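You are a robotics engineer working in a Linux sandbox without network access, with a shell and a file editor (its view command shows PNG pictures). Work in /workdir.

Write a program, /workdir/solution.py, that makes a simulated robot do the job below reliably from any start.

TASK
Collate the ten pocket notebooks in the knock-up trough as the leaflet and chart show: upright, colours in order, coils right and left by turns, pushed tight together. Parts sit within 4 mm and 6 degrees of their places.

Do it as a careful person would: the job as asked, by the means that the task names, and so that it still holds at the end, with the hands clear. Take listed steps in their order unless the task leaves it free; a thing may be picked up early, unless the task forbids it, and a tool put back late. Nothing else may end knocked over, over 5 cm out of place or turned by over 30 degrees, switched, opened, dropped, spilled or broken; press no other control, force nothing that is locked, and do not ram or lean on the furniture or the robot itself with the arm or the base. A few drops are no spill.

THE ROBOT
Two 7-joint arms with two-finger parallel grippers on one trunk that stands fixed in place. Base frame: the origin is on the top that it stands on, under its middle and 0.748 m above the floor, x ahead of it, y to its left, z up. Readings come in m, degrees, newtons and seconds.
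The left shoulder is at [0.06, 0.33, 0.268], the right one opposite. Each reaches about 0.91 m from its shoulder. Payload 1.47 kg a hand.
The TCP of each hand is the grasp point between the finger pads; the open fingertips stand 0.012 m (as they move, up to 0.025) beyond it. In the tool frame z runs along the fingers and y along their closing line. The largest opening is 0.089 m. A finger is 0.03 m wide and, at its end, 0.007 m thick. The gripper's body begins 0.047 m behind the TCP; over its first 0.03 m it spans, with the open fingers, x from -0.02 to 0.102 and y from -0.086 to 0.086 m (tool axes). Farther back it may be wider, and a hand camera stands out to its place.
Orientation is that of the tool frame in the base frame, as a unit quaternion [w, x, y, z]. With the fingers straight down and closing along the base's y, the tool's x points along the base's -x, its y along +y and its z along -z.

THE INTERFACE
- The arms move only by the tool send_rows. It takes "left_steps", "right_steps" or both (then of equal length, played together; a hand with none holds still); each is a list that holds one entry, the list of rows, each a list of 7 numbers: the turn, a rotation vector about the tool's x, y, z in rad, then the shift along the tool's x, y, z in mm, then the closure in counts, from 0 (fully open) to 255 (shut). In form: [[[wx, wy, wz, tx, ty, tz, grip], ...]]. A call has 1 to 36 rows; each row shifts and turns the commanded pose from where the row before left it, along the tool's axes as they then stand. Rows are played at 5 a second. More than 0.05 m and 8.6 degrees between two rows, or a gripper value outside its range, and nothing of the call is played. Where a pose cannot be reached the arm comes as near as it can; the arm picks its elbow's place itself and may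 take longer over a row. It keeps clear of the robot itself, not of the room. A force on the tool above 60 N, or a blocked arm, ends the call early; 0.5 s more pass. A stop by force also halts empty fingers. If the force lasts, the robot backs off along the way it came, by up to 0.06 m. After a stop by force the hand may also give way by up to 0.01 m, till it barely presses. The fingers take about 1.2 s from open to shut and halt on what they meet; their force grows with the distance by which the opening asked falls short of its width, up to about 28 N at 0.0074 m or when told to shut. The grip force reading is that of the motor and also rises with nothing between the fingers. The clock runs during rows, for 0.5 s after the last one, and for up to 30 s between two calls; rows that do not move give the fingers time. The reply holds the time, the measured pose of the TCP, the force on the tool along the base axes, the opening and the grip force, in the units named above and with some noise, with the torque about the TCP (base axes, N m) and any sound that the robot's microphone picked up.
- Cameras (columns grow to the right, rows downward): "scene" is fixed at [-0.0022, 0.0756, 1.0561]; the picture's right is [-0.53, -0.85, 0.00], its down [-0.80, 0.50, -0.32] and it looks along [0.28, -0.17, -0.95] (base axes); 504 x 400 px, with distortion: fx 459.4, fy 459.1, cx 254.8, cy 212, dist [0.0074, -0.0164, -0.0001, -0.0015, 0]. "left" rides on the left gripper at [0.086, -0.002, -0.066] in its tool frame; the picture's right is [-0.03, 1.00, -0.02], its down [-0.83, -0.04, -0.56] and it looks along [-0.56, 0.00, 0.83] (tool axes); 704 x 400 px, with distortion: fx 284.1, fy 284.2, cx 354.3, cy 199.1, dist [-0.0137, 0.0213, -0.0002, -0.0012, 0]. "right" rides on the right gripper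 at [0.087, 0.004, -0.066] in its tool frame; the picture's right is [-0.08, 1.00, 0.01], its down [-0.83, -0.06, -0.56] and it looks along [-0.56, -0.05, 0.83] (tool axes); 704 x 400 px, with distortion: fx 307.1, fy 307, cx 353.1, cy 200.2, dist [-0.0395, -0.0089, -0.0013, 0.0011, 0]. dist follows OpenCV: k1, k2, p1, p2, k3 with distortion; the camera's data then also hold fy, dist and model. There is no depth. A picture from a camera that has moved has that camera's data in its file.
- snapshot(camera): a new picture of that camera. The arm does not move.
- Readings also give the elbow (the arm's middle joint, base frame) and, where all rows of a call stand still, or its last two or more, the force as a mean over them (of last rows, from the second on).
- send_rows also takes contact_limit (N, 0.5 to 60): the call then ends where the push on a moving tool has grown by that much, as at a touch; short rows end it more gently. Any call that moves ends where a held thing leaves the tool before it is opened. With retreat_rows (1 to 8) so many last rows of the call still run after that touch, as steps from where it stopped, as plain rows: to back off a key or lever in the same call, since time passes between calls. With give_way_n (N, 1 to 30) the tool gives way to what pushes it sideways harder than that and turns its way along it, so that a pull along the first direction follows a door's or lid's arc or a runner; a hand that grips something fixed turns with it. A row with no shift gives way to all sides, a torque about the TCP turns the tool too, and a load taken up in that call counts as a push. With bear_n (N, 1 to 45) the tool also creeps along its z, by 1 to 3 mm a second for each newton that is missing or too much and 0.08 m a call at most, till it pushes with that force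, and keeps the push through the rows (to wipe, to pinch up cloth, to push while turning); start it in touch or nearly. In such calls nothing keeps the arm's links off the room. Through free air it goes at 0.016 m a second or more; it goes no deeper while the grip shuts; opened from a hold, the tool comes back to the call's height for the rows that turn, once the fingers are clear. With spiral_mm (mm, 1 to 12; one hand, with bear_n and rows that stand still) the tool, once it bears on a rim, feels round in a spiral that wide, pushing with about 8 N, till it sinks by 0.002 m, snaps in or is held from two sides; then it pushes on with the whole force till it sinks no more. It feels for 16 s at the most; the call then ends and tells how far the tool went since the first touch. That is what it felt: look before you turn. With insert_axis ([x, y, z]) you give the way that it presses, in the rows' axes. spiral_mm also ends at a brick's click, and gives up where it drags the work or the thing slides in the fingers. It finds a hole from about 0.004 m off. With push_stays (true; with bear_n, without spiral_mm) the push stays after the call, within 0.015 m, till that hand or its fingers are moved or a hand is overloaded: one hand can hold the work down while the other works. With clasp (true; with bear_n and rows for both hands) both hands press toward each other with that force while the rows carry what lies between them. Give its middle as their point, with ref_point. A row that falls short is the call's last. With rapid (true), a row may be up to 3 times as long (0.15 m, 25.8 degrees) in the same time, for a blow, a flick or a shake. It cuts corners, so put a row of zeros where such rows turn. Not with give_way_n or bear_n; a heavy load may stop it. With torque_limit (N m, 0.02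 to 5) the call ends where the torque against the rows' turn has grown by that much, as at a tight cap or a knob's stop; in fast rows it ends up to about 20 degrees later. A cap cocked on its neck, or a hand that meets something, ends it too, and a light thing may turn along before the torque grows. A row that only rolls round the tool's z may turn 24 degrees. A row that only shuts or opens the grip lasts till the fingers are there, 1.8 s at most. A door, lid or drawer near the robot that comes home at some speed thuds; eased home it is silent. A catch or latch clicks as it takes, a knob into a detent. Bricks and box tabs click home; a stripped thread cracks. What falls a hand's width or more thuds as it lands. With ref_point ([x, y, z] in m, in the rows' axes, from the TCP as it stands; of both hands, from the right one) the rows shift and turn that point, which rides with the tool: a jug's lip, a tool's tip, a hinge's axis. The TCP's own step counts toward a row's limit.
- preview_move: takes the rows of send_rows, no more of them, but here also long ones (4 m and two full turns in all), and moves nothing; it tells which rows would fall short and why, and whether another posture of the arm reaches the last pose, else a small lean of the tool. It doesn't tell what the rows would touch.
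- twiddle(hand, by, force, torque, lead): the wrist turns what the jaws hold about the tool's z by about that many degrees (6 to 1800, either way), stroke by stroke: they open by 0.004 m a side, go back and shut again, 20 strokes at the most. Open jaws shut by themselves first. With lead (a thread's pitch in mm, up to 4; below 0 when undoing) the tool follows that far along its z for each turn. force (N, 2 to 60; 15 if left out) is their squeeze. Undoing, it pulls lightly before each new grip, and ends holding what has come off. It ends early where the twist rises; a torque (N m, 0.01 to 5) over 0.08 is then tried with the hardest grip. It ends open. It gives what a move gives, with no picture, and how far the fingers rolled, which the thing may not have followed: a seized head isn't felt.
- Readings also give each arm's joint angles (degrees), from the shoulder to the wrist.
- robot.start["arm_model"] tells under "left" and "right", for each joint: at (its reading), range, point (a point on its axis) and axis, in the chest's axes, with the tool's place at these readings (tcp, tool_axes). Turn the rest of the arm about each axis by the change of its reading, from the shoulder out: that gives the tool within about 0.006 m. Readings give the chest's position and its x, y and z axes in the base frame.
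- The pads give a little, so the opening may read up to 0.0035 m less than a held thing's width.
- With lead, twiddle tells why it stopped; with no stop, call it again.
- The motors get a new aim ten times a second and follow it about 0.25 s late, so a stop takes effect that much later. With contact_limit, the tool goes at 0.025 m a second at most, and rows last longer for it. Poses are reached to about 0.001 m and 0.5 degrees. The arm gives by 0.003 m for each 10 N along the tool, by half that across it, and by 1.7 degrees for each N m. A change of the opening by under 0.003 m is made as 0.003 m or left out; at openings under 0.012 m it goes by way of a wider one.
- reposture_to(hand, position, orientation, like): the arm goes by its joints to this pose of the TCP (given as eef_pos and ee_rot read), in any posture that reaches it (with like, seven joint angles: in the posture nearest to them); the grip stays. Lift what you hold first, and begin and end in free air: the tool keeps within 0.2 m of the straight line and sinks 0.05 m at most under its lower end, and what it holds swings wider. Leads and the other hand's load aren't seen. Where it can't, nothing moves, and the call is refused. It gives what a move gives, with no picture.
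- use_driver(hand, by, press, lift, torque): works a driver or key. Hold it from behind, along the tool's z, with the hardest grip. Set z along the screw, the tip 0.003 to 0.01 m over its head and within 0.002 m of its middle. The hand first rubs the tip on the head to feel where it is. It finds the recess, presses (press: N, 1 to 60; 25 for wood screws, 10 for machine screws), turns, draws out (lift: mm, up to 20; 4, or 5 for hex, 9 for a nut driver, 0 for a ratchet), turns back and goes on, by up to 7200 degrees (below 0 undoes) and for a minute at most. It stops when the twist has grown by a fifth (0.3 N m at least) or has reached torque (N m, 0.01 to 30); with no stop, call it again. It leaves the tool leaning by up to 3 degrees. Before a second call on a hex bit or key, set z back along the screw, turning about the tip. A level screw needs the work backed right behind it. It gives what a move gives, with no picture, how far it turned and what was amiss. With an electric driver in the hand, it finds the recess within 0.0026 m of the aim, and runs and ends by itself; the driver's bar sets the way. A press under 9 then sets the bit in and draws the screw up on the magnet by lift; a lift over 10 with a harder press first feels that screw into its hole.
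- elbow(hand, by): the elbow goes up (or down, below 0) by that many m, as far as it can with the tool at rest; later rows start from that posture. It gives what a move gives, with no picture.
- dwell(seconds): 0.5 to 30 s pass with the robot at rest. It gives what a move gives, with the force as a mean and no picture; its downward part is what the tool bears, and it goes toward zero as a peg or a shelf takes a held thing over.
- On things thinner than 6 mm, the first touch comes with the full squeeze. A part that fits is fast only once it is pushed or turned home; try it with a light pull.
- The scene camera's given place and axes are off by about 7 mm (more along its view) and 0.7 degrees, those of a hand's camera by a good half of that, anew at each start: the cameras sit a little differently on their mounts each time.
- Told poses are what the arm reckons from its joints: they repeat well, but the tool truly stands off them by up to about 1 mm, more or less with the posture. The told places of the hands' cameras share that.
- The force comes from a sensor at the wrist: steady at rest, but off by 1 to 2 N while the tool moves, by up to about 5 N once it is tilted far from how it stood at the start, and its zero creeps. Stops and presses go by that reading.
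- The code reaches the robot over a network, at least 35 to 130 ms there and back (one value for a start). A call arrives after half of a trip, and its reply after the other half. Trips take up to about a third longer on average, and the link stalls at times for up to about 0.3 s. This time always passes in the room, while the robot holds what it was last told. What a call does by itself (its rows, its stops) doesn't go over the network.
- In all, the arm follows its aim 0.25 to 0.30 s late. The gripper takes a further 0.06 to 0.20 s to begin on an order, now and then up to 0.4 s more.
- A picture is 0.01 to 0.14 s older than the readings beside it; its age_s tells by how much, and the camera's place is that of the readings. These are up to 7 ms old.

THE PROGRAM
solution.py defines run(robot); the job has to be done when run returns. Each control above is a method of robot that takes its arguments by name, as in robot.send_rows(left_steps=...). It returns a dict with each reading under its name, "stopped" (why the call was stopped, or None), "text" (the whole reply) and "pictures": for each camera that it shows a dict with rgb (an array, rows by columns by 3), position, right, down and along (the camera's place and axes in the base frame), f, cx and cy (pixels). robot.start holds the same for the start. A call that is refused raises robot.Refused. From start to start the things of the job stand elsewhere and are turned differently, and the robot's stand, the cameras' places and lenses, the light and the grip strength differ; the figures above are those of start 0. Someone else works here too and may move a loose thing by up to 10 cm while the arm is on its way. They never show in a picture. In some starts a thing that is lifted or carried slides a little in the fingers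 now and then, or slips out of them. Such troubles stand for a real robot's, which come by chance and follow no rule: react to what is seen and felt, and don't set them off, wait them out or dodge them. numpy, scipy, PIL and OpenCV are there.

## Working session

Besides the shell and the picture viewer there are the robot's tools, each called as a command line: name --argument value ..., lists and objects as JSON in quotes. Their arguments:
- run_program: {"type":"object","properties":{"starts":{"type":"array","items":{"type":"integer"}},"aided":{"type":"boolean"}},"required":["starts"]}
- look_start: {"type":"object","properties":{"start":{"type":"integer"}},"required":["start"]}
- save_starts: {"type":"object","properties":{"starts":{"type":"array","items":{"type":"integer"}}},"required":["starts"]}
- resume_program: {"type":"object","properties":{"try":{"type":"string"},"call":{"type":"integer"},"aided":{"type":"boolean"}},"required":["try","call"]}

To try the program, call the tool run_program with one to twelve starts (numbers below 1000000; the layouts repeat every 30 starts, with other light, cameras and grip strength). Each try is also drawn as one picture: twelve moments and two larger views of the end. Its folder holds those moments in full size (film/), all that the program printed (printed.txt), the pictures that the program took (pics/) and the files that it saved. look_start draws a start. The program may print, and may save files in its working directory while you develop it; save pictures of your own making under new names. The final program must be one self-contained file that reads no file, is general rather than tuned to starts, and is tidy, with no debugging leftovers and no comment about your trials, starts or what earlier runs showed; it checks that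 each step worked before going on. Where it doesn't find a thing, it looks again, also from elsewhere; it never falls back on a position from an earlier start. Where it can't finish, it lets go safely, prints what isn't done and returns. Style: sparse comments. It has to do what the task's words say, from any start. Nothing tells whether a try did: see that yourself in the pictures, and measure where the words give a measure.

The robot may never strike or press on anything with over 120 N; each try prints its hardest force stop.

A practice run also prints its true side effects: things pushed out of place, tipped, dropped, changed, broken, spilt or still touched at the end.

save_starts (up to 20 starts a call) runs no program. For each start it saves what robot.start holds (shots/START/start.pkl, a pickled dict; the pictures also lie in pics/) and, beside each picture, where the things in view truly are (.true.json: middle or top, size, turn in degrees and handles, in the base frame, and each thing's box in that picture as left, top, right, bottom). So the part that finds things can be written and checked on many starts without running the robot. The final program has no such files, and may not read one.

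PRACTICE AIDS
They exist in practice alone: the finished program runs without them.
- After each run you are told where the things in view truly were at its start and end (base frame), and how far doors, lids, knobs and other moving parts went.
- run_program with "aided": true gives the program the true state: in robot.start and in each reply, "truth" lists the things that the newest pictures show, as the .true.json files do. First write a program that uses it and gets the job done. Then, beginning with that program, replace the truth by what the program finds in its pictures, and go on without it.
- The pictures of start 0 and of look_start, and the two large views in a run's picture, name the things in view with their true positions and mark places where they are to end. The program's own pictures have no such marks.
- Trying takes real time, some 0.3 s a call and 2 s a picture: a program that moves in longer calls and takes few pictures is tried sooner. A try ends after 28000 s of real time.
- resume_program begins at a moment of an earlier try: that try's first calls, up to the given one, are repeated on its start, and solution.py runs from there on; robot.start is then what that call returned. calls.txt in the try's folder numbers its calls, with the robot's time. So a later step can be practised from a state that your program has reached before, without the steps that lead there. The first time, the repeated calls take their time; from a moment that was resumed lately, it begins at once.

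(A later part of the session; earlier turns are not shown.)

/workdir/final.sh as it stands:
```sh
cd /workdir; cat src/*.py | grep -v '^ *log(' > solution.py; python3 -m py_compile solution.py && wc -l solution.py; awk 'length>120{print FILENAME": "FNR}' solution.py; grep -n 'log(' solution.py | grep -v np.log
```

```bash
cd /workdir; sed -n 830,1200p solution.py
```

```text
class Workplace:
    """What is known of the bench, and how the arms get about without touching it."""

    def __init__(self, robot):
        self.robot = robot
        self.right, self.left = Arm(robot, "right"), Arm(robot, "left")
        self.bench, self.books, self.grasps = None, [], []
        self.mount_error, self.white = np.eye(4), None

    def other(self, arm):
        return self.left if arm is self.right else self.right

    def things(self, *but):
        books = [self.bench.notebook(book.pose, book.hues) for book in self.books if book.sure and book not in but]
        return self.bench.fixtures + self.bench.room + books

    def stands(self):
        return [MAST, self.right.pillar(), self.left.pillar()]

    def obstacles(self, arm, *but):
        other = self.other(arm)
        return self.things(arm.book, *but) + other.boxes(other.joints, other.opening) + [MAST]

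    def hand_room(self, tool, opening, boxes):
        return clearance(apply(tool, hand_skin(round(opening, 3))), boxes)

    def load_room(self, pose, boxes):
        return clearance(self.bench.notebook(pose).skin(0.009), boxes)

    def room_at(self, arm, joints, boxes):
        tool = arm.chain(joints)[2]
        all_boxes = boxes + [arm.pillar()] + arm.shoulder(joints)
        load = self.load_room(tool @ inv(arm.grasp), all_boxes) if arm.book else 1
        return min(arm.clearance(joints, boxes), self.hand_room(tool, arm.opening, all_boxes), load)

    def swings_clear(self, arm, stops):
        boxes = self.obstacles(arm)
        margin = min(0.01, self.room_at(arm, stops[0], boxes) - 0.002)
        return all(self.room_at(arm, joints, boxes) > margin for a, b in zip(stops, stops[1:])
                   for joints in np.linspace(a, b, int(norm((b - a) * (3, 3, 3, 3, 2, 2, 1)) / 10) + 2)[1:])

    def swing_through(self, arm, stops, tool):
        """Short swings leave the robot less choice of way; they serve beside the wall and after a bump."""
        stride = 60 if arm is self.left or arm.bumps else 360
        *stops, last = [joints for a, b in zip([arm.joints, *stops], stops)
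                        for joints in np.linspace(a, b, int(np.abs(b - a).max() / stride) + 2)[1:]]
        return all(arm.swing(arm.chain(stop)[2], stop) for stop in stops) and arm.swing(tool, last)

    def go(self, arm, tool, joints):
        """Swing to a pose through free air, if need be higher up and further out. False if there is no way."""
        def raised(joints):
            pose = arm.chain(joints)[2]
            outward = (pose[:3, 3] - arm.points[0]) * (1, 1, 0)
            higher = arm.solve(frame(0.1 * Z + max(0.24 - norm(outward), 0) * unit(outward)) @ pose, joints)
            return [] if higher is None else [higher]

        up, down = raised(arm.joints), raised(joints)
        turn_last = [np.r_[stop[:6], arm.joints[6]] for stop in down]
        turn_first = [np.r_[stop[:6], joints[6]] for stop in up]
        detours = ([], down, up, up + down, up + turn_last + down, up + turn_first + down,
                   [arm.came_from] + down, up + [PARKED] + down)
        clear = (stops for stops in detours if self.swings_clear(arm, [arm.joints, *stops, joints]))
        return any(self.swing_through(arm, [*stops, joints], tool) for stops in itertools.islice(clear, 3))

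    def set_jaws(self, arm, opening):
        """Open or shut the empty hand, further back if there is no room for that where it is."""
        boxes, sweep = self.things(), np.linspace(arm.asked, opening, 5)
        for tool in (arm.tool @ frame(-back * Z) for back in (0, 0.03, 0.06, 0.09)):
            if min(self.hand_room(tool, width, boxes) for width in sweep) > 0.008:
                if norm(tool - arm.tool) > 0.01:
                    arm.move(tool, contact_limit=8)
                break
        arm.jaws(opening)

    def has_elbow_room(self, arm, joints):
        """The more an arm is folded, the further it swings its elbow of its own accord."""
        elbow = arm.chain(joints)[0][3]
        return clearance(elbow[None], self.bench.room, 0.08 + 0.004 * max(joints[3] - 145, 0)) > 0

    def postures_along(self, arm, way, boxes):
        """Postures at the way's first pose from which the arm can follow the rest."""
        for first in arm.postures(way[0]):
            stops = [arm.solve(tool, first) for tool in way]
            if all(stop is not None and np.abs(stop - first).max() < 70 and arm.clearance(stop, boxes) > 0.012
                   and self.has_elbow_room(arm, stop) for stop in stops):
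                yield first

    def reaches(self, arm, way, boxes):
        return any(True for _ in self.postures_along(arm, way, boxes))

    def either_reaches(self, way, *but):
        return any(self.reaches(arm, way, self.things(*but) + self.other(arm).boxes(PARKED, OPEN) + [MAST])
                   for arm in (self.right, self.left))

    def get_ready(self, arm, way):
        """Go to the way's first pose so that the rest can follow."""
        return any(self.go(arm, way[0], joints) and arm.can_move(*way[1:])
                   for joints in self.postures_along(arm, way, self.obstacles(arm)))

    def shut_hand_at(self, way):
        """The arm whose shut hand could be brought to the way's start, or None."""
        for arm in (self.right, self.left):
            if self.reaches(arm, way, self.things()):
                self.park(self.other(arm))
                self.set_jaws(arm, SHUT)
                if self.get_ready(arm, way):
                    return arm
        return None

    def park(self, arm):
        tool = arm.chain(PARKED)[2]
        if norm(arm.tool - tool) > 0.05 and not (self.bench and self.go(arm, tool, PARKED)):
            arm.move(frame(max(0.3 - arm.tool[2, 3], 0) * Z) @ arm.tool)
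            arm.swing(tool, PARKED)

    def snapshot(self):
        data = self.robot.snapshot(camera="right")["pictures"]["right"]
        if self.white is None:
            self.white = white_of(data)
        return Picture(data, camera_pose(data) @ inv(self.right.camera), self.right.opening,
                       self.mount_error, self.white)

    def look(self, eye, at, downs=(X, Y, -X, -Y)):
        """A list with the right hand's picture from `eye`, or an empty one. All in the bench's frame."""
        arm, options = self.right, []
        for down in downs:
            tool = self.bench.pose @ facing(eye, np.subtract(at, eye), down) @ inv(arm.camera)
            options += [(np.abs(joints - arm.joints).max() + 3 * abs(joints[2]) + 200 * tool[2, 2], tool, joints)
                        for joints in arm.postures(tool)]
        for _, tool, joints in sorted(options, key=lambda option: option[0]):
            room = min(self.hand_room(tool, opening, self.obstacles(arm)) for opening in (OPEN, OPEN / 2, SHUT))
            if room > 0.012 and self.go(arm, tool, joints):
                arm.jaws(OPEN)
                return [self.snapshot()]
        return []

    def look_closely(self, book, count, distance):
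        """Pictures of where the notebook is thought to be, from sides that differ and show cover and coil."""
        to_bench, boxes, pictures = inv(self.bench.pose), self.things(book), []
        cover = apply(book.pose, lattice([0], (-30, 0, 30), range(-55, 56, 22)) * self.bench.mm)
        middle = book.pose[:3, 3]
        sides = np.array([apply(turn(Z, heading) @ turn(Y, tilt), Z)
                          for tilt in (15, 33, 50) for heading in range(0, 360, 30)])
        eyes = middle + distance * sides
        seen = np.mean([np.min([box.hit(eye, cover - eye) for box in boxes], 0) > 0.99 for eye in eyes], 1)
        square = np.abs(sides @ book.pose[:3, :2])
        worth = (seen + 0.05) * np.clip(square[:, 0], 0.15, 0.65) * np.clip(square[:, 1], 0.25, 0.4)
        worth /= 1 + norm(eyes - (self.right.tool @ self.right.camera)[:3, 3], axis=1)
        while len(pictures) < count and worth.max() > 0:
            best = worth.argmax()
            worth[best] = 0
            for picture in self.look(apply(to_bench, eyes[best]), apply(to_bench, middle)):
                pictures.append(picture)
                worth *= np.minimum(norm(sides - sides[best], axis=1), 0.9)
        return pictures


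# ---------------------------------------------------------------- sliding a notebook

Stroke = collections.namedtuple("Stroke", "tool ahead length pressing")
Outcome = collections.namedtuple("Outcome", "pose worth chance before strokes")
HALF_TIP = (0.015, 0.007)
CORNERS = lattice(*[(-1, 1)] * 3)
CROSSES = np.cross(np.eye(3)[:, None], np.eye(3))


def contacts(book, rim, poses, halves):
    """Which boxes are near the notebook, and where: index, point, normal and gap, all in its frame."""
    poses = inv(book.pose) @ poses
    theirs = poses[:, :3, :3].transpose(0, 2, 1)
    axes = unit(np.hstack([0 * theirs + np.eye(3), theirs] + [theirs @ cross + 1e-9 for cross in CROSSES]))
    offsets = -axes @ poses[:, :3, 3:]
    gaps = (np.abs(offsets) - np.abs(axes @ poses[:, :3, :3]) @ halves[..., None])[..., 0] - np.abs(axes) @ book.half
    for i in np.flatnonzero(gaps.max(1) < 0.006):
        corners, best = apply(poses[i], CORNERS * halves[i]), gaps[i].argmax()
        points = np.vstack([rim, corners])
        beyond = np.vstack([np.abs(apply(inv(poses[i]), rim)) - halves[i], np.abs(corners) - book.half]).max(1)
        for j in set(np.argmin(beyond + 0.06 * CORNERS @ points.T, 1)):
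            yield i, points[j], axes[i, best] * np.sign(offsets[i, best]), gaps[i, best] + beyond[j] - beyond.min()


def foretell(book, boxes, stroke, friction=0.3):
    """The notebook's and the tool's pose after every 2 mm of the shut hand's stroke, till it jams.

    In each step the notebook departs as little from a free fall as its contacts' friction cones allow.
    """
    book, fingers = copy.copy(book), finger_boxes(stroke.tool, SHUT)
    poses, halves = map(np.array, zip(*[(box.pose, box.half + box.padding) for box in fingers + boxes]))
    rim = np.vstack([book.edges(0.005)[0], CORNERS]) * book.half
    gyration = np.sqrt((book.half @ book.half - book.half ** 2) / 3)
    step, fall, give = 0.002 * stroke.ahead, 0.004, stroke.pressing * stroke.tool[:3, 2] / 4
    for _ in range(round(stroke.length / 0.002)):
        near = list(contacts(book, rim, poses, halves)) or [(0, X, X, 1)]
        index, points, normals, gaps = (np.repeat(part, 6, 0) for part in zip(*near))
        is_finger, axes = index[:, None] < len(fingers), book.pose[:3, :3]
        tangents = unit(np.cross(normals, np.resize([X, -X, Y, -Y, Z, -Z], normals.shape)))
        cones = normals + np.where(is_finger, 0.6, friction) * tangents
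        on_hand = is_finger * cones @ axes.T
        rows = np.c_[cones, np.cross(points, cones) / gyration, -on_hand @ give]
        free = fall * np.r_[-axes[2], 0, 0, 0, 4]
        overlaps = on_hand @ step - gaps - rows @ free
        forces = nnls(np.vstack([rows.T, np.eye(len(rows)) / 4]), np.r_[np.zeros(7), 4 * overlaps], maxiter=9999)[0]
        if forces @ on_hand @ stroke.ahead > 20 * fall:
            return
        change = free + forces @ rows
        book.pose = book.pose @ nudge(np.r_[change[:3], change[3:6] / gyration])
        poses[:len(fingers), :3, 3] += step + change[6] * give
        yield book.pose, poses[0] @ inv(fingers[0].pose) @ stroke.tool


def last_pose(book, *conditions):
    return [book.pose, *(pose for pose, _ in foretell(book, *conditions))][-1]


class Grid:
    """Which cells of 3 mm about the bench are taken by the boxes."""

    def __init__(self, bench, boxes):
        cells = bench.pose @ frame((-0.42, -0.48, -10 * bench.mm - 0.0015), 0.003 * np.eye(3))
        self.to_cells, self.taken = inv(cells), np.zeros((250, 320, 80), bool)
        i, j, k = np.indices(self.taken.shape, np.float32, sparse=True)
        for box in boxes:
            rows = np.float32((inv(box.pose) @ cells)[:3] / (box.half[:, None] + box.padding + 0.001))
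            self.taken |= np.all([np.abs(a * i + d + b * j + c * k) < 1 for a, b, c, d in rows], 0)

    def fitting(self, tools, opening):
        """The indices of the tool's poses at which the hand has room."""
        kept = np.arange(len(tools))
        for stride in (41, 7, 1):
            cells = np.int32(spread_over(self.to_cells @ tools[kept], hand_skin(opening)[::stride]) + 0.5)
            kept = kept[~self.taken.take(np.ravel_multi_index(cells.T, self.taken.shape, "clip")).any(0)]
        return kept


class Rehearsal:
    """Tries strokes on a model of a notebook, to find those after which it can be grasped."""

    def __init__(self, workplace, book):
        self.workplace, self.book, self.bench = workplace, book, workplace.bench
        self.boxes = workplace.things(book) + workplace.stands()
        self.grid, self.random = Grid(self.bench, self.boxes), np.random.default_rng(len(book.slides))
        self.grasps = [grasp for grasp in workplace.grasps if grasp.width == self.bench.wide]
        self.holds = np.array([grasp.tool for grasp in self.grasps])
        angles = lattice(range(-45, 46, 15), range(135, 226, 15), range(0, 360, 15))
        self.hands = np.array([self.bench.pose @ frame(axes=axes)
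                               for axes in Rotation.from_euler("XYZ", angles, degrees=True).as_matrix()])

    def roomy_grasps(self, pose):
        tools = pose @ self.holds
        x, y, _ = apply(inv(self.bench.pose), pose[:3, 3])
        downward = np.flatnonzero((tools[:, 2, 2] < -0.5) & (x > -0.22) & (abs(y) < 0.38))
        return downward[self.grid.fitting(tools[downward], OPEN)]

    def worth(self, pose):
        return 1 - 6 / (6 + len(self.roomy_grasps(pose)))

    def can_grasp(self, pose):
        for index in self.random.permutation(self.roomy_grasps(pose))[:5]:
            way_in, way_up = self.workplace.ways(pose, self.grasps[index], self.boxes)
            if way_up and self.workplace.either_reaches(way_in + way_up, self.book):
                return True
        return False

    def any_stroke(self, book):
        """A push or a drag at a random spot, with the hand turned so that it has room to go far; or None."""
        random, floor = self.random, self.bench.pose[2, 3] + 0.003
        pressing = random.random() < 0.3
        ahead = -(self.bench.pose @ turn(Z, 15 * max(random.integers(-6, 24), 0)))[:3, 0]
        toward, gap = (-Z, 0.004) if pressing else (ahead, random.uniform(0.004, 0.012))
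        far = apply(book.pose, random.uniform(-1, 1, 3) * (book.half - 0.01 * pressing) * (0, 1, 1)) - toward
        spot, tools = far + toward * (book.hit(far, toward) - gap), self.hands.copy()
        tips = spot - np.outer(np.abs(toward @ tools[:, :3, :2]) @ HALF_TIP, toward)
        if not pressing:
            level = random.choice([floor - 10 * self.bench.mm, floor, spot[2] - 0.008])
            tips[:, 2] = level + np.abs(tools[:, 2, :2]) @ HALF_TIP
        tools[:, :3, 3] = tips - fingertip(SHUT) * tools[:, :3, 2]
        tools = random.permutation(tools[self.grid.fitting(tools, SHUT)])[:60]
        tools = tools[self.grid.fitting(tools @ frame(-0.04 * Z), SHUT)]
        tools, length = tools[book.distance(spread_over(tools, hand_skin(SHUT)[::5])).min(1) > 0.003], 0
        for distance in np.arange(0.015, random.uniform(0.03, 0.3), 0.015):
            fitting = self.grid.fitting(frame(distance * ahead) @ tools, SHUT)
            if not len(fitting):
                break
            tools, length = tools[fitting], distance
        return length and Stroke(min(random.choice(tools, 4), key=lambda tool: tool[2, 2]), ahead, length, pressing)

    def chance(self, pose, stroke):
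        """The fingertips skid on a cover that slopes, and what has failed is apt to fail again."""
        failures = sum(apart(before, pose) < 0.015 and made.pressing == stroke.pressing
                       and made.ahead @ stroke.ahead > 0.8 for before, made in self.book.slides)
        return (np.interp(abs(pose[2, 0]), (0.93, 0.98), (0.25, 0.6)) if stroke.pressing else 0.8) * 0.4 ** failures

    def outcomes(self, start, count):
        """Where so many random strokes would take the notebook next, centimetre by centimetre."""
        book = self.bench.notebook(start.pose)
        for stroke in filter(None, (self.any_stroke(book) for _ in range(count))):
            last, chance = start.pose, start.chance * self.chance(start.pose, stroke)
            for pose, tool in itertools.islice(foretell(book, self.boxes, stroke), 2, None, 5):
                length = (tool - stroke.tool)[:3, 3] @ stroke.ahead
                moved = apart(last, pose) > 0.003
                if length > 0.03 and not moved or self.workplace.hand_room(tool, SHUT, self.boxes) < 0.002:
                    break
                if moved:
                    strokes = start.strokes + [stroke._replace(length=length)]
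                    yield Outcome(pose, self.worth(pose), chance, start.pose, strokes)
                last = pose

    def sure_worth(self, outcome):
        """The mean worth at rest if the hand's place and the friction are a little off."""
        stroke, worths = outcome.strokes[-1], []
        for friction, aside, rise in ((0.2, 0.002, 0), (0.5, -0.002, 0), (0.35, 0, 0.002)):
            pose, offset = outcome.before, frame(aside * np.cross(Z, stroke.ahead) + rise * Z)
            for part in (stroke._replace(tool=offset @ stroke.tool), Stroke(frame(Z), X, 0.03, False)):
                pose = last_pose(self.bench.notebook(pose), self.boxes, part, friction)
            worths.append(self.worth(pose))
        return np.mean(worths)

    def can_make(self, outcome):
        way = self.workplace.way_for(outcome.strokes[-1], outcome.before, self.boxes)
        return way and self.workplace.either_reaches(way, self.book)

    def plans(self):
        """First strokes and their promise, best first. The search goes on from poses unlike those tried."""
        start = Outcome(self.book.pose, 0, 1, None, [])
        plans, fringe, tried = [], [], []
        for count, enough in zip([1500] + [400] * 15, np.geomspace(0.5, 0.05, 16)):
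            outcomes = sorted(self.outcomes(start, count), key=lambda o: o.strokes[-1].length / 2 - o.chance * o.worth)
            distinct = {id(o.strokes[-1].tool): o for o in reversed(outcomes) if o.worth}
            best = sorted(distinct.values(), key=lambda o: -o.chance * o.worth)[:count // 40]
            good = itertools.islice((o for o in best if self.can_make(o) and self.can_grasp(o.pose)), count // 150)
            plans += [(o.chance * self.sure_worth(o), o) for o in good]
            if any(promise > enough for promise, _ in plans):
                break
            tried.append(start.pose)
            fringe += outcomes
            fringe.sort(key=lambda o: -o.chance * min(0.06, *(apart(o.pose, pose) for pose in tried)))
            start = next(filter(self.can_make, fringe[:40]), start)
            forward = (self.book.pose - start.pose)[:3, 3] @ self.bench.pose[:3, 0]
            plans.append((start.chance * min(0.003 + forward / 2, 0.04), start))
        return sorted((plan for plan in plans if plan[0] > 0 and plan[1].strokes), key=lambda plan: -plan[0])


# ---------------------------------------------------------------- the job

OVERVIEWS = [((0.14, -0.04, 0.46), (0.38, -0.04, 0)), ((0.16, -0.14, 0.52), (0.38, -0.18, 0)),
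             ((0.18, 0.04, 0.52), (0.38, 0.12, 0))]
SURVEY = [((-0.14, 0, 0.33), (0.05, 0, 0.05), [X]), ((0.03, 0.2, 0.33), (0, 0.04, 0.04), [-Y]),
          ((0, 0, 0.33), (0, -0.1, 0.05), [-Y]), ((0.04, 0, 0.34), (0, 0, 0.05), [-X]),
          ((0, -0.08, 0.32), (0, 0.11, 0.04), [Y])]
SURROUNDS = [((-0.08, y, 0.45), (x, 1.6 * y, 0)) for x, y in ((-0.25, -0.12), (0, -0.25), (-0.25, 0.12), (0, 0.2))]
MEETING_SPOTS = [(-0.13, 0, 0.22), (-0.06, 0, 0.3), (0, 0, 0.38)]
FREE_SPOTS = ([(-0.19, y, 0) for y in (-0.08, 0.08, 0, -0.16, 0.16)]
              + [(x, y, 0) for x in (0.04, -0.11) for y in (-0.36, 0.36)])
DRAGGING, PUSHING = {"bear_n": 8, "contact_limit": 22}, {"contact_limit": 12}
CARRYING_LEANS = (36, 28, 20, 8)  # a notebook that slips while it leans forward topples away from the boards
CHART_EYES = [(0.03, -0.08, 0.41), (0, -0.2, 0.46), (-0.03, 0, 0.42), (0.08, -0.22, 0.5)]


class Job(Workplace):
    def __init__(self, robot):
        super().__init__(robot)
        self.chart, self.pack = None, []

    def find_bench(self):
        arm = self.right
        for eye, at in OVERVIEWS:
            tool = facing(eye, np.subtract(at, eye), X) @ inv(arm.camera)
            if not any(arm.swing(tool, joints) for joints in arm.postures(tool)):
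                continue
```

```bash
cd /workdir; sed -n 1200,1600p solution.py
```

```text
                continue
            pictures = [self.snapshot()]
            bench, _, _, support = fit_bench(pictures, guess_bench(pictures[0]), (8, 6, 4, 4))
            if support < 0.6:
                continue
            self.bench = bench
            pictures += sum((self.look(*view) for view in SURVEY), [])
            self.bench, self.mount_error, leans, support = fit_bench(pictures, bench, (12, 8, 6, 4, 4, 3, 2, 2))
            if support > 0.7 and len(pictures) > 2:
                self.grasps = grasps_for(self.bench)
                return pictures, leans
        raise Stuck("the racks and the trough were not found")

    def survey(self):
        self.park(self.left)
        pictures, leans = self.find_bench()
        self.books = [Notebook(self.bench.slot(slot, lean), None) for slot, lean in enumerate(leans)]
        charts = (read_chart(picture, self.bench) for eye in CHART_EYES
                  for picture in self.look(eye, (0.27, -0.225, 0.215), [Z]))
        self.chart = next(filter(None, charts), None)
        if not self.chart:
            raise Stuck("the chart could not be read")
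        mismatch = []
        for book in self.books:
            if coil_evidence(pictures, self.bench, book.pose, self.things(book)) < 0:
                book.pose = book.pose @ turn(Z, 180)
            mismatch.append(hue_mismatch(pictures, self.bench, book.pose, self.things(book), self.chart))
        for slot, index in zip(*linear_sum_assignment(np.square(mismatch))):
            book, lean = self.books[slot], leans[slot]
            book.hues = self.chart[index].hues
            # Grasped nearly upright, a notebook does not bind in its slot.
            book.pose = self.bench.slot(slot, lean / 3) @ inv(self.bench.slot(slot, lean)) @ book.pose

    def place(self, index, **options):
        return self.bench.place(index, self.chart[index].coil_side, **options)

    def strays(self, *but):
        return [book for book in self.books if book.astray and book not in [*self.pack, *but]]

    def doubt(self, book):
        """The notebook may have moved, and so may the strays next to it."""
        for other in [book, *self.strays()]:
            other.sure = other.sure and book.distance(other) > 0.12

    def way_down(self, grasp, first_lean=8):
        """The tool's way into the trough, leaning off the pack to leave room for a finger."""
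        return [self.place(len(self.pack), lean=lean, gap=0.003) @ frame(height * Z) @ grasp
                for lean, height in ((first_lean, self.bench.high + 0.025), (8, 0.075), (8, 0))]

    def can_insert(self, arm, book, grasp):
        way, boxes = self.way_down(grasp), self.things(book)
        loose = [self.bench.notebook(other.pose) for other in self.books if other not in self.pack + [book]]
        return (abs(grasp[0, 1]) > 0.9 and self.hand_room(way[-1], self.bench.thick, boxes) > 0.002
                and self.load_room(way[-1] @ inv(grasp), loose) > 0.002
                and self.reaches(arm, way, boxes + [MAST]))

    def way_in(self, tool, opening, boxes):
        """The empty hand's way from free air to the pose, or None."""
        way = [tool]
        for step in range(14):
            way.append(frame(0.015 * unit((step > 2) * Z - tool[:3, 2])) @ way[-1])
            room = self.hand_room(way[-1], opening, boxes)
            if room < 0.001:
                return None
            if room > 0.02 and step > 2:
                return [way[-1], way[3], tool]
        return None

    def height_of(self, pose):
        """How far a notebook's lowest corner is above the racks' plates."""
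        return apply(inv(self.bench.pose), self.bench.notebook(pose).skin(1))[:, 2].min()

    def way_up(self, tool, grasp, boxes, pose):
        """The way on which a grasped notebook comes free and rises above all else, or None."""
        at_rest = min(self.load_room(pose, boxes), 0)
        back, front = -tool[:3, 2], -self.bench.pose[:3, 0]
        directions = unit([Z, Z + back, back, Z + front, Z + 2 * front])
        for out in np.vstack([length * directions for length in (0.045, 0.025, 0.07)]):
            top = out + max(self.bench.high + 0.025 - self.height_of(pose) - out[2], 0.01) * Z
            shifts = map(frame, [*np.linspace(0, out, 5)[1:], *np.linspace(out, top, 7)[1:]])
            if all(self.hand_room(shift @ tool, grasp.width, boxes) > 0.001
                   and self.load_room(shift @ pose, boxes) > at_rest - 0.002 for shift in shifts):
                return [frame(out) @ tool, frame(top) @ tool]
        return None

    def ways(self, pose, grasp, boxes):
        """The way in and the way up for a grasp of a notebook at this pose; a false value for one that is barred."""
        tool = pose @ grasp.tool
        way_in = (tool[2, 2] < 0.1 and all(self.hand_room(tool, width, boxes) > 0.001 for width in grasp[2:])
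                  and self.way_in(tool, grasp.opening, boxes + [self.bench.notebook(pose)]))
        return way_in, way_in and self.way_up(tool, grasp, boxes, pose)

    def way_for(self, stroke, pose, boxes):
        """The shut hand's way in to a stroke, along it and out again; or None."""
        way_in = self.way_in(stroke.tool, SHUT, boxes + [self.bench.notebook(pose)])
        end, eased = (frame((stroke.length - back) * stroke.ahead) @ stroke.tool for back in (0, 0.004))
        return way_in and way_in + [end] + (self.way_in(eased, SHUT, boxes) or way_in)[::-1]

    def pick_plans(self, book):
        """Arm, grasp, way in and way up for each grasp that looks possible; first those that suit the trough."""
        boxes, others = self.things(book) + self.stands(), []
        grasps = [grasp for grasp in self.grasps if not book.has_failed(book.pose @ grasp.tool)]
        ways = functools.lru_cache(None)(lambda index: self.ways(book.pose, grasps[index], boxes))
        for arm, index in sorted(itertools.product((self.right, self.left), range(len(grasps))),
                                 key=lambda pair: grasps[pair[1]].cost + 0.45 * (pair[0] is self.left)):
            grasp, (way_in, way_up) = grasps[index], ways(index)
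            if way_up and self.reaches(arm, way_in + way_up, self.things(book)):
                if self.can_insert(arm, book, grasp.tool):
                    yield arm, grasp, way_in, way_up
                else:
                    others.append((arm, grasp, way_in, way_up))
        yield from others

    def pick(self, book):
        """Take the notebook and lift it; False if no grasp is within reach."""
        for arm, grasp, way_in, way_up in self.pick_plans(book):
            self.park(self.other(arm))
            self.set_jaws(arm, grasp.opening)
            if self.get_ready(arm, way_in + way_up):
                unloaded = self.grip(arm, book, grasp, way_in)
                if arm.book and self.lift(arm, way_up, unloaded):
                    return True
                arm.let_go(grasp.opening)
                book.misses.append(way_in[2])
                self.doubt(book)
                arm.move(arm.tool @ frame(-0.04 * Z), way_in[0], step=0.015)
                raise Mishap("a notebook could not be taken up")
        return False

    def grip(self, arm, book, grasp, way):
        """Shut the fingers on the notebook, which becomes the arm's if they meet it. Gives the force before."""
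        arm.move(way[1])
        unloaded = arm.force
        arm.move(way[2], contact_limit=8)
        if norm(difference(way[2], arm.tool)[0]) < 0.004:
            arm.jaws(SHUT)
            if -0.005 < arm.opening - grasp.width < 0.0035:
                arm.book, arm.grasp = book, grasp.tool
        return unloaded

    def lift(self, arm, way, unloaded):
        """Draw the notebook out, giving way sideways wherever it binds; False if it will not come."""
        goal, along = way[0], unit((way[0] - arm.tool)[:3, 3])
        for _ in range(4):
            push = arm.force - unloaded
            aside = frame(np.clip(0.0007 * (push - push @ along * along), -0.002, 0.002))
            goal = aside @ goal
            if not arm.move(aside @ arm.tool, goal, contact_limit=8):
                arm.move(way[1])
                return True
        return False

    def slide(self, book, plans):
        """Make the first stroke of the first plan that an arm can get to; False if there is none."""
        for promise, outcome in plans:
            stroke = outcome.strokes[0]
            way = self.way_for(stroke, book.pose, self.things(book) + self.stands())
            arm = way and self.shut_hand_at(way)
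            if arm:
                book.slides.append((book.pose, stroke))
                end = last_pose(self.bench.notebook(book.pose), self.things(book), stroke)
                self.doubt(book)
                book.pose = end
                self.doubt(book)
                arm.move(way[1])
                arm.move(way[2] @ frame(0.012 * stroke.pressing * Z), contact_limit=3)
                if norm((arm.tool - way[2])[:3, 3]) < 0.004 + 0.012 * stroke.pressing:
                    arm.move(frame(stroke.length * stroke.ahead) @ arm.tool, step=0.007,
                             **DRAGGING if stroke.pressing else PUSHING)
                arm.move(*way[4:] if norm((arm.tool - way[3])[:2, 3]) < 0.012 else way[2::-1], contact_limit=15)
                return True
        return False

    def free(self, book):
        """Slide a notebook that offers no grasp, or else take up one that stands in the way of that."""
        plans = Rehearsal(self, book).plans()
        neighbours = sorted((other for other in self.books if other not in [*self.pack, book]), key=book.distance)
        if self.slide(book, [plan for plan in plans if plan[0] > 0.05 * (len(book.slides) + 1)]):
            return True
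        return any(self.pick(other) for other in neighbours if book.distance(other) < 0.2) or self.slide(book, plans)

    def lower(self, arm, way):
        """Lower the held notebook between the trough's walls, stepping away from one that it meets."""
        inward, across, _ = self.bench.trough[:3, :3].T
        up = unit(way[0][:3, 3] - way[2][:3, 3])
        floor = apply(self.place(len(self.pack)), -self.bench.high / 2 * Z)
        arm.move(way[1])
        at_rest, aside, step = arm.moment_about(floor), 0.0, 0.0
        for _ in range(9):
            arm.move(frame(aside * across - 0.005 * up) @ way[2], contact_limit=4)
            height = (arm.tool - way[2])[:3, 3] @ up
            if height < 26 * self.bench.mm:
                return True
            arm.move(frame(-0.0015 * up) @ arm.tool)
            wall = np.sign((arm.moment_about(floor) - at_rest) @ inward)
            step = -wall * (0.002 if step * wall > 0 else 0.004)
            aside += step
            arm.move(frame(0.006 * up) @ arm.tool, frame(aside * across + (height + 0.005) * up) @ way[2])
        arm.move(way[1], way[0])
        return False

    def insert(self, arm):
        """Stand the held notebook against the pack; False if it will not go in."""
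        self.park(self.other(arm))
        if not (self.can_insert(arm, arm.book, arm.grasp)
                and any(self.get_ready(arm, self.way_down(arm.grasp, lean)) for lean in CARRYING_LEANS)
                and self.lower(arm, self.way_down(arm.grasp))):
            return False
        arm.book.pose = self.place(len(self.pack))
        arm.move(frame(self.bench.trough[:3, :3] @ (0.004, 0, 0.001)) @ arm.tool, step=0.002)
        book = arm.let_go(0.015)
        book.sure = book.fell = False
        arm.move(arm.tool @ frame(-0.04 * Z), step=0.008)
        arm.move(frame(0.05 * Z) @ arm.tool)
        self.locate(book, views=1)
        return True

    def meetings(self, giver, grasp):
        """Poses for the held notebook at which the two hands come from their own sides and from above."""
        given, taken = giver.grasp[:3, 2], grasp.tool[:3, 2]
        hands = facing((0, 0, 0), given - taken, given + taken + X / 99)
        for spot, forward, heading, slope in itertools.product(MEETING_SPOTS, (15, 50), (0, 25, -25), (0, 25, -25)):
            level = facing((0, 0, 0), Y if giver is self.right else -Y, -Z)
            yield (frame(apply(self.bench.pose, spot)) @ turn(Z, heading) @ turn(X, slope) @ turn(Y, -forward)
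                   @ level @ inv(hands))

    def hand_over(self, giver):
        """Pass the notebook to the other hand, for a grasp that suits the trough better."""
        taker, book = self.other(giver), giver.book
        hand, boxes = finger_boxes(giver.grasp, giver.opening) + body_boxes(giver.grasp), self.things(book) + [MAST]
        grasps = (grasp for grasp in self.grasps if self.hand_room(grasp.tool, grasp.opening, hand) > 0.015)
        grasps = sorted(itertools.islice(grasps, 12), key=lambda grasp: not self.can_insert(taker, book, grasp.tool))
        for poses in zip(*[self.meetings(giver, grasp) for grasp in grasps[:4]]):
            for grasp, pose in zip(grasps, poses):
                way_in = [pose @ grasp.tool @ frame(-back * Z) for back in (0.07, 0.04, 0)]
                way_out = [pose @ giver.grasp @ frame(-back * Z) for back in (0, 0.07)]
                joints = next((joints for joints in self.postures_along(giver, way_out, boxes)
                               if self.reaches(taker, way_in, boxes + giver.boxes(joints, giver.opening))), None)
                if joints is None or self.hand_room(way_in[0], grasp.opening, boxes) < 0.015:
                    continue
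                self.park(taker)
                if not (self.go(giver, way_out[0], joints) and giver.can_move(way_out[1])):
                    continue
                book.pose = pose
                taker.jaws(grasp.opening)
                if self.get_ready(taker, way_in):
                    self.grip(taker, book, grasp, way_in)
                    if not taker.book:
                        taker.jaws(grasp.opening)
                        taker.move(way_in[0], step=0.012)
                        return False
                    giver.let_go(min(giver.opening + 0.016, OPEN))
                    giver.move(way_out[1], step=0.012)
                    return True
        return False

    def crowding(self, spot, book):
        """How near a spot is to the robot's stands, to other strays and to their way out to the front."""
        offsets = [apply(inv(self.bench.pose), other.pose[:3, 3]) - spot for other in self.strays(book)]
        return (sum(max(0.2 - norm(offset), 0) + 0.005 * (abs(offset[1]) < 0.13) for offset in offsets)
                - clearance(apply(self.bench.pose, [spot]), self.stands(), 0.1) / 2)

    def lay_down(self, arm):
        """Set the held notebook on the free table before the bench, leaning so that it lies down."""
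        self.park(self.other(arm))
        boxes, spots = self.obstacles(arm), sorted(FREE_SPOTS, key=lambda spot: self.crowding(spot, arm.book))
        for spot, tilt, heading, end in itertools.product(spots, (90, 65, 40, 15), range(0, 360, 45), range(4)):
            pose = self.bench.pose @ frame(spot) @ turn(Z, heading) @ turn(Y, tilt) @ turn(X, 90 * end)
            if (pose @ arm.grasp)[2, 2] > (pose @ turn(Z, 180) @ arm.grasp)[2, 2]:
                pose = pose @ turn(Z, 180)
            drop = self.height_of(pose) + 10 * self.bench.mm
            way = [frame((height - drop) * Z) @ pose @ arm.grasp for height in (0.12, 0.03, -0.003)]
            if (way[0][2, 2] < -0.6 and self.hand_room(way[2], OPEN, boxes) > -0.004
                    and self.load_room(way[1] @ inv(arm.grasp), boxes) > 0.02 and self.get_ready(arm, way)):
                arm.move(way[1])
                arm.move(way[2], contact_limit=4)
                break
        else:
            arm.move(frame(-0.3 * Z) @ arm.tool, contact_limit=4)
        book = arm.let_go(min(arm.opening + 0.03, OPEN))
        book.pose, book.sure = arm.tool @ inv(arm.grasp), False
        arm.move(arm.tool @ frame(-0.05 * Z), step=0.01)

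    def locate(self, book, views=3):
        """Look for the notebook where it is thought to be, then all about, till close views confirm it."""
        self.park(self.left)
        pictures, boxes, overviews = [], self.things(book), iter((SURVEY, SURROUNDS))
        for count in (views, 3, 3, 3, 3):
            pictures += self.look_closely(book, count, 0.24) or self.look_closely(book, count, 0.38)
            expected = book.pose
            book.pose, seen = Search(pictures, self.bench, book.hues, boxes).find(expected)
            if seen and norm((book.pose - expected)[:3, 3]) < 0.0035 * count:
                book.sure = True
                return
            if not seen:
                pictures += sum((self.look(*view) for view in next(overviews, [])), [])
                for picture in pictures:
                    fit_camera(picture, self.bench, boxes)
                book.pose, _ = Search(pictures, self.bench, book.hues, boxes).find(expected)
        raise Stuck("a notebook that slipped away was not found")

    def is_due(self, book):
        return book not in self.pack and hue_gap(book.hues, self.chart[len(self.pack)].hues).max() < 8

    def is_near(self, book, index, shifts, degrees):
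        shift, spin = difference(self.place(index), book.pose)
        return np.all(np.abs(shift) < shifts) and np.degrees(norm(spin)) < degrees

    def fetch(self):
        """Count the next notebook into the pack if it stands there, else take it up."""
        index = len(self.pack)
        for book in sorted(filter(self.is_due, self.books), key=lambda book: not book.astray):
            if (book.fell or not self.is_near(book, index, (0.02, 0.005, 0.0045), 20)) and self.pick(book):
                return
            if self.is_near(book, index, (0.02, 0.005, 0.008), 20):
                loose = not self.is_near(book, index, (0.003, 0.005, 0.008), 4)
                book.pose = self.place(index)
                self.pack.append(book)
                if loose:
                    self.push_tight()
                return
            if book.astray and len(book.slides) < 16 and self.free(book):
                return
        raise Stuck("the next notebook cannot be grasped")

    def push_tight(self):
        """Press on the front cover with the shut fingers; True if the pack then feels tight."""
        trough = self.bench.trough
        spot = (-len(self.pack) * self.bench.thick, 0, 0.4 * self.bench.high)
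        for lean, closing in itertools.product((40, 50), (X, -X, Y, -Y)):
            tool = trough @ facing(spot, apply(turn(Y, -lean), -Z), closing) @ frame(-fingertip(SHUT) * Z)
            overlap = apply(inv(trough) @ tool, hand_skin(SHUT))[:, 0].max() - spot[0]
            way = [frame(trough[:3, :3] @ (x - overlap, 0, z)) @ tool
                   for x, z in ((-0.02, 0.08), (-0.02, 0), (0.008, 0))]
            room = min(self.hand_room(pose, SHUT, self.things(self.pack[-1]) + self.stands()) for pose in way[:2])
            arm = room > 0.003 and self.shut_hand_at(way)
            if arm:
                touched = arm.move(way[1], way[2], step=0.004, contact_limit=6)
                slack = (way[2] - arm.tool)[:3, 3] @ trough[:3, 0] - 0.008
                arm.move(way[1], way[0], step=0.015)
                return touched and slack < 0.003
        return False

    def close_up(self):
        """Push the full pack tight, and look whether its front notebook then stands in its place."""
        front = self.pack[-1]
        for views in (1, 3, 3):
            tight = self.push_tight()
            self.locate(front, views)
            if tight and self.is_near(front, len(self.pack) - 1, 0.004, 6):
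                return
        raise Stuck("the pack does not close up")

    def step(self):
        """Do what is due next; True once the job is done."""
        holder = next((arm for arm in (self.right, self.left) if arm.book), None)
        lost = next((book for book in self.books if not book.sure), None)
        if not self.chart:
            self.survey()
        elif holder:
            if not (self.is_due(holder.book) and (self.insert(holder) or self.hand_over(holder))):
                self.lay_down(holder)
        elif lost:
            self.locate(lost)
        elif len(self.pack) < len(self.chart):
            self.fetch()
        else:
            self.close_up()
            return True
        return False

    def collate(self):
        for _ in range(150):
            try:
                if self.step():
                    return
            except Mishap as mishap:
                print(f"Looking again: {mishap}")
        raise Stuck("too much went wrong")

    def withdraw(self):
        for arm in sorted((self.right, self.left), key=lambda arm: arm.book is not None):
            with contextlib.suppress(Mishap, Stuck, self.robot.Refused):
                if arm.book:
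                    self.lay_down(arm)
            with contextlib.suppress(Mishap, Stuck, self.robot.Refused):
                self.park(arm)


def run(robot):
    job = Job(robot)
    try:
        job.collate()
    except (Stuck, robot.Refused) as reason:
        print(f"Not done: {reason}; {len(job.pack)} of 10 notebooks are in the pack.")
    job.withdraw()
```

```bash
cd /workdir; grep -n "promise" src/h_job.py
```

```text
181:        for promise, outcome in plans:
186:                log("drag", stroke.pressing, len(outcome.strokes), self.bench.pose[:3, :3].T @ stroke.ahead * stroke.length * 1000, round(promise, 2))
```

```bash
cd /workdir; sed -i '181s/promise, outcome/_, outcome/; 186s/round(promise, 2)/round(_, 2)/' src/h_job.py; sh final.sh; cp solution.py final_v4.py; rm -rf src_v4; cp -r src src_v4; grep -n "truth\|harness\|open(" solution.py; md5sum solution.py
```

```text
1595 solution.py
16635a2a6618485fc8017173080d1efb  solution.py
```

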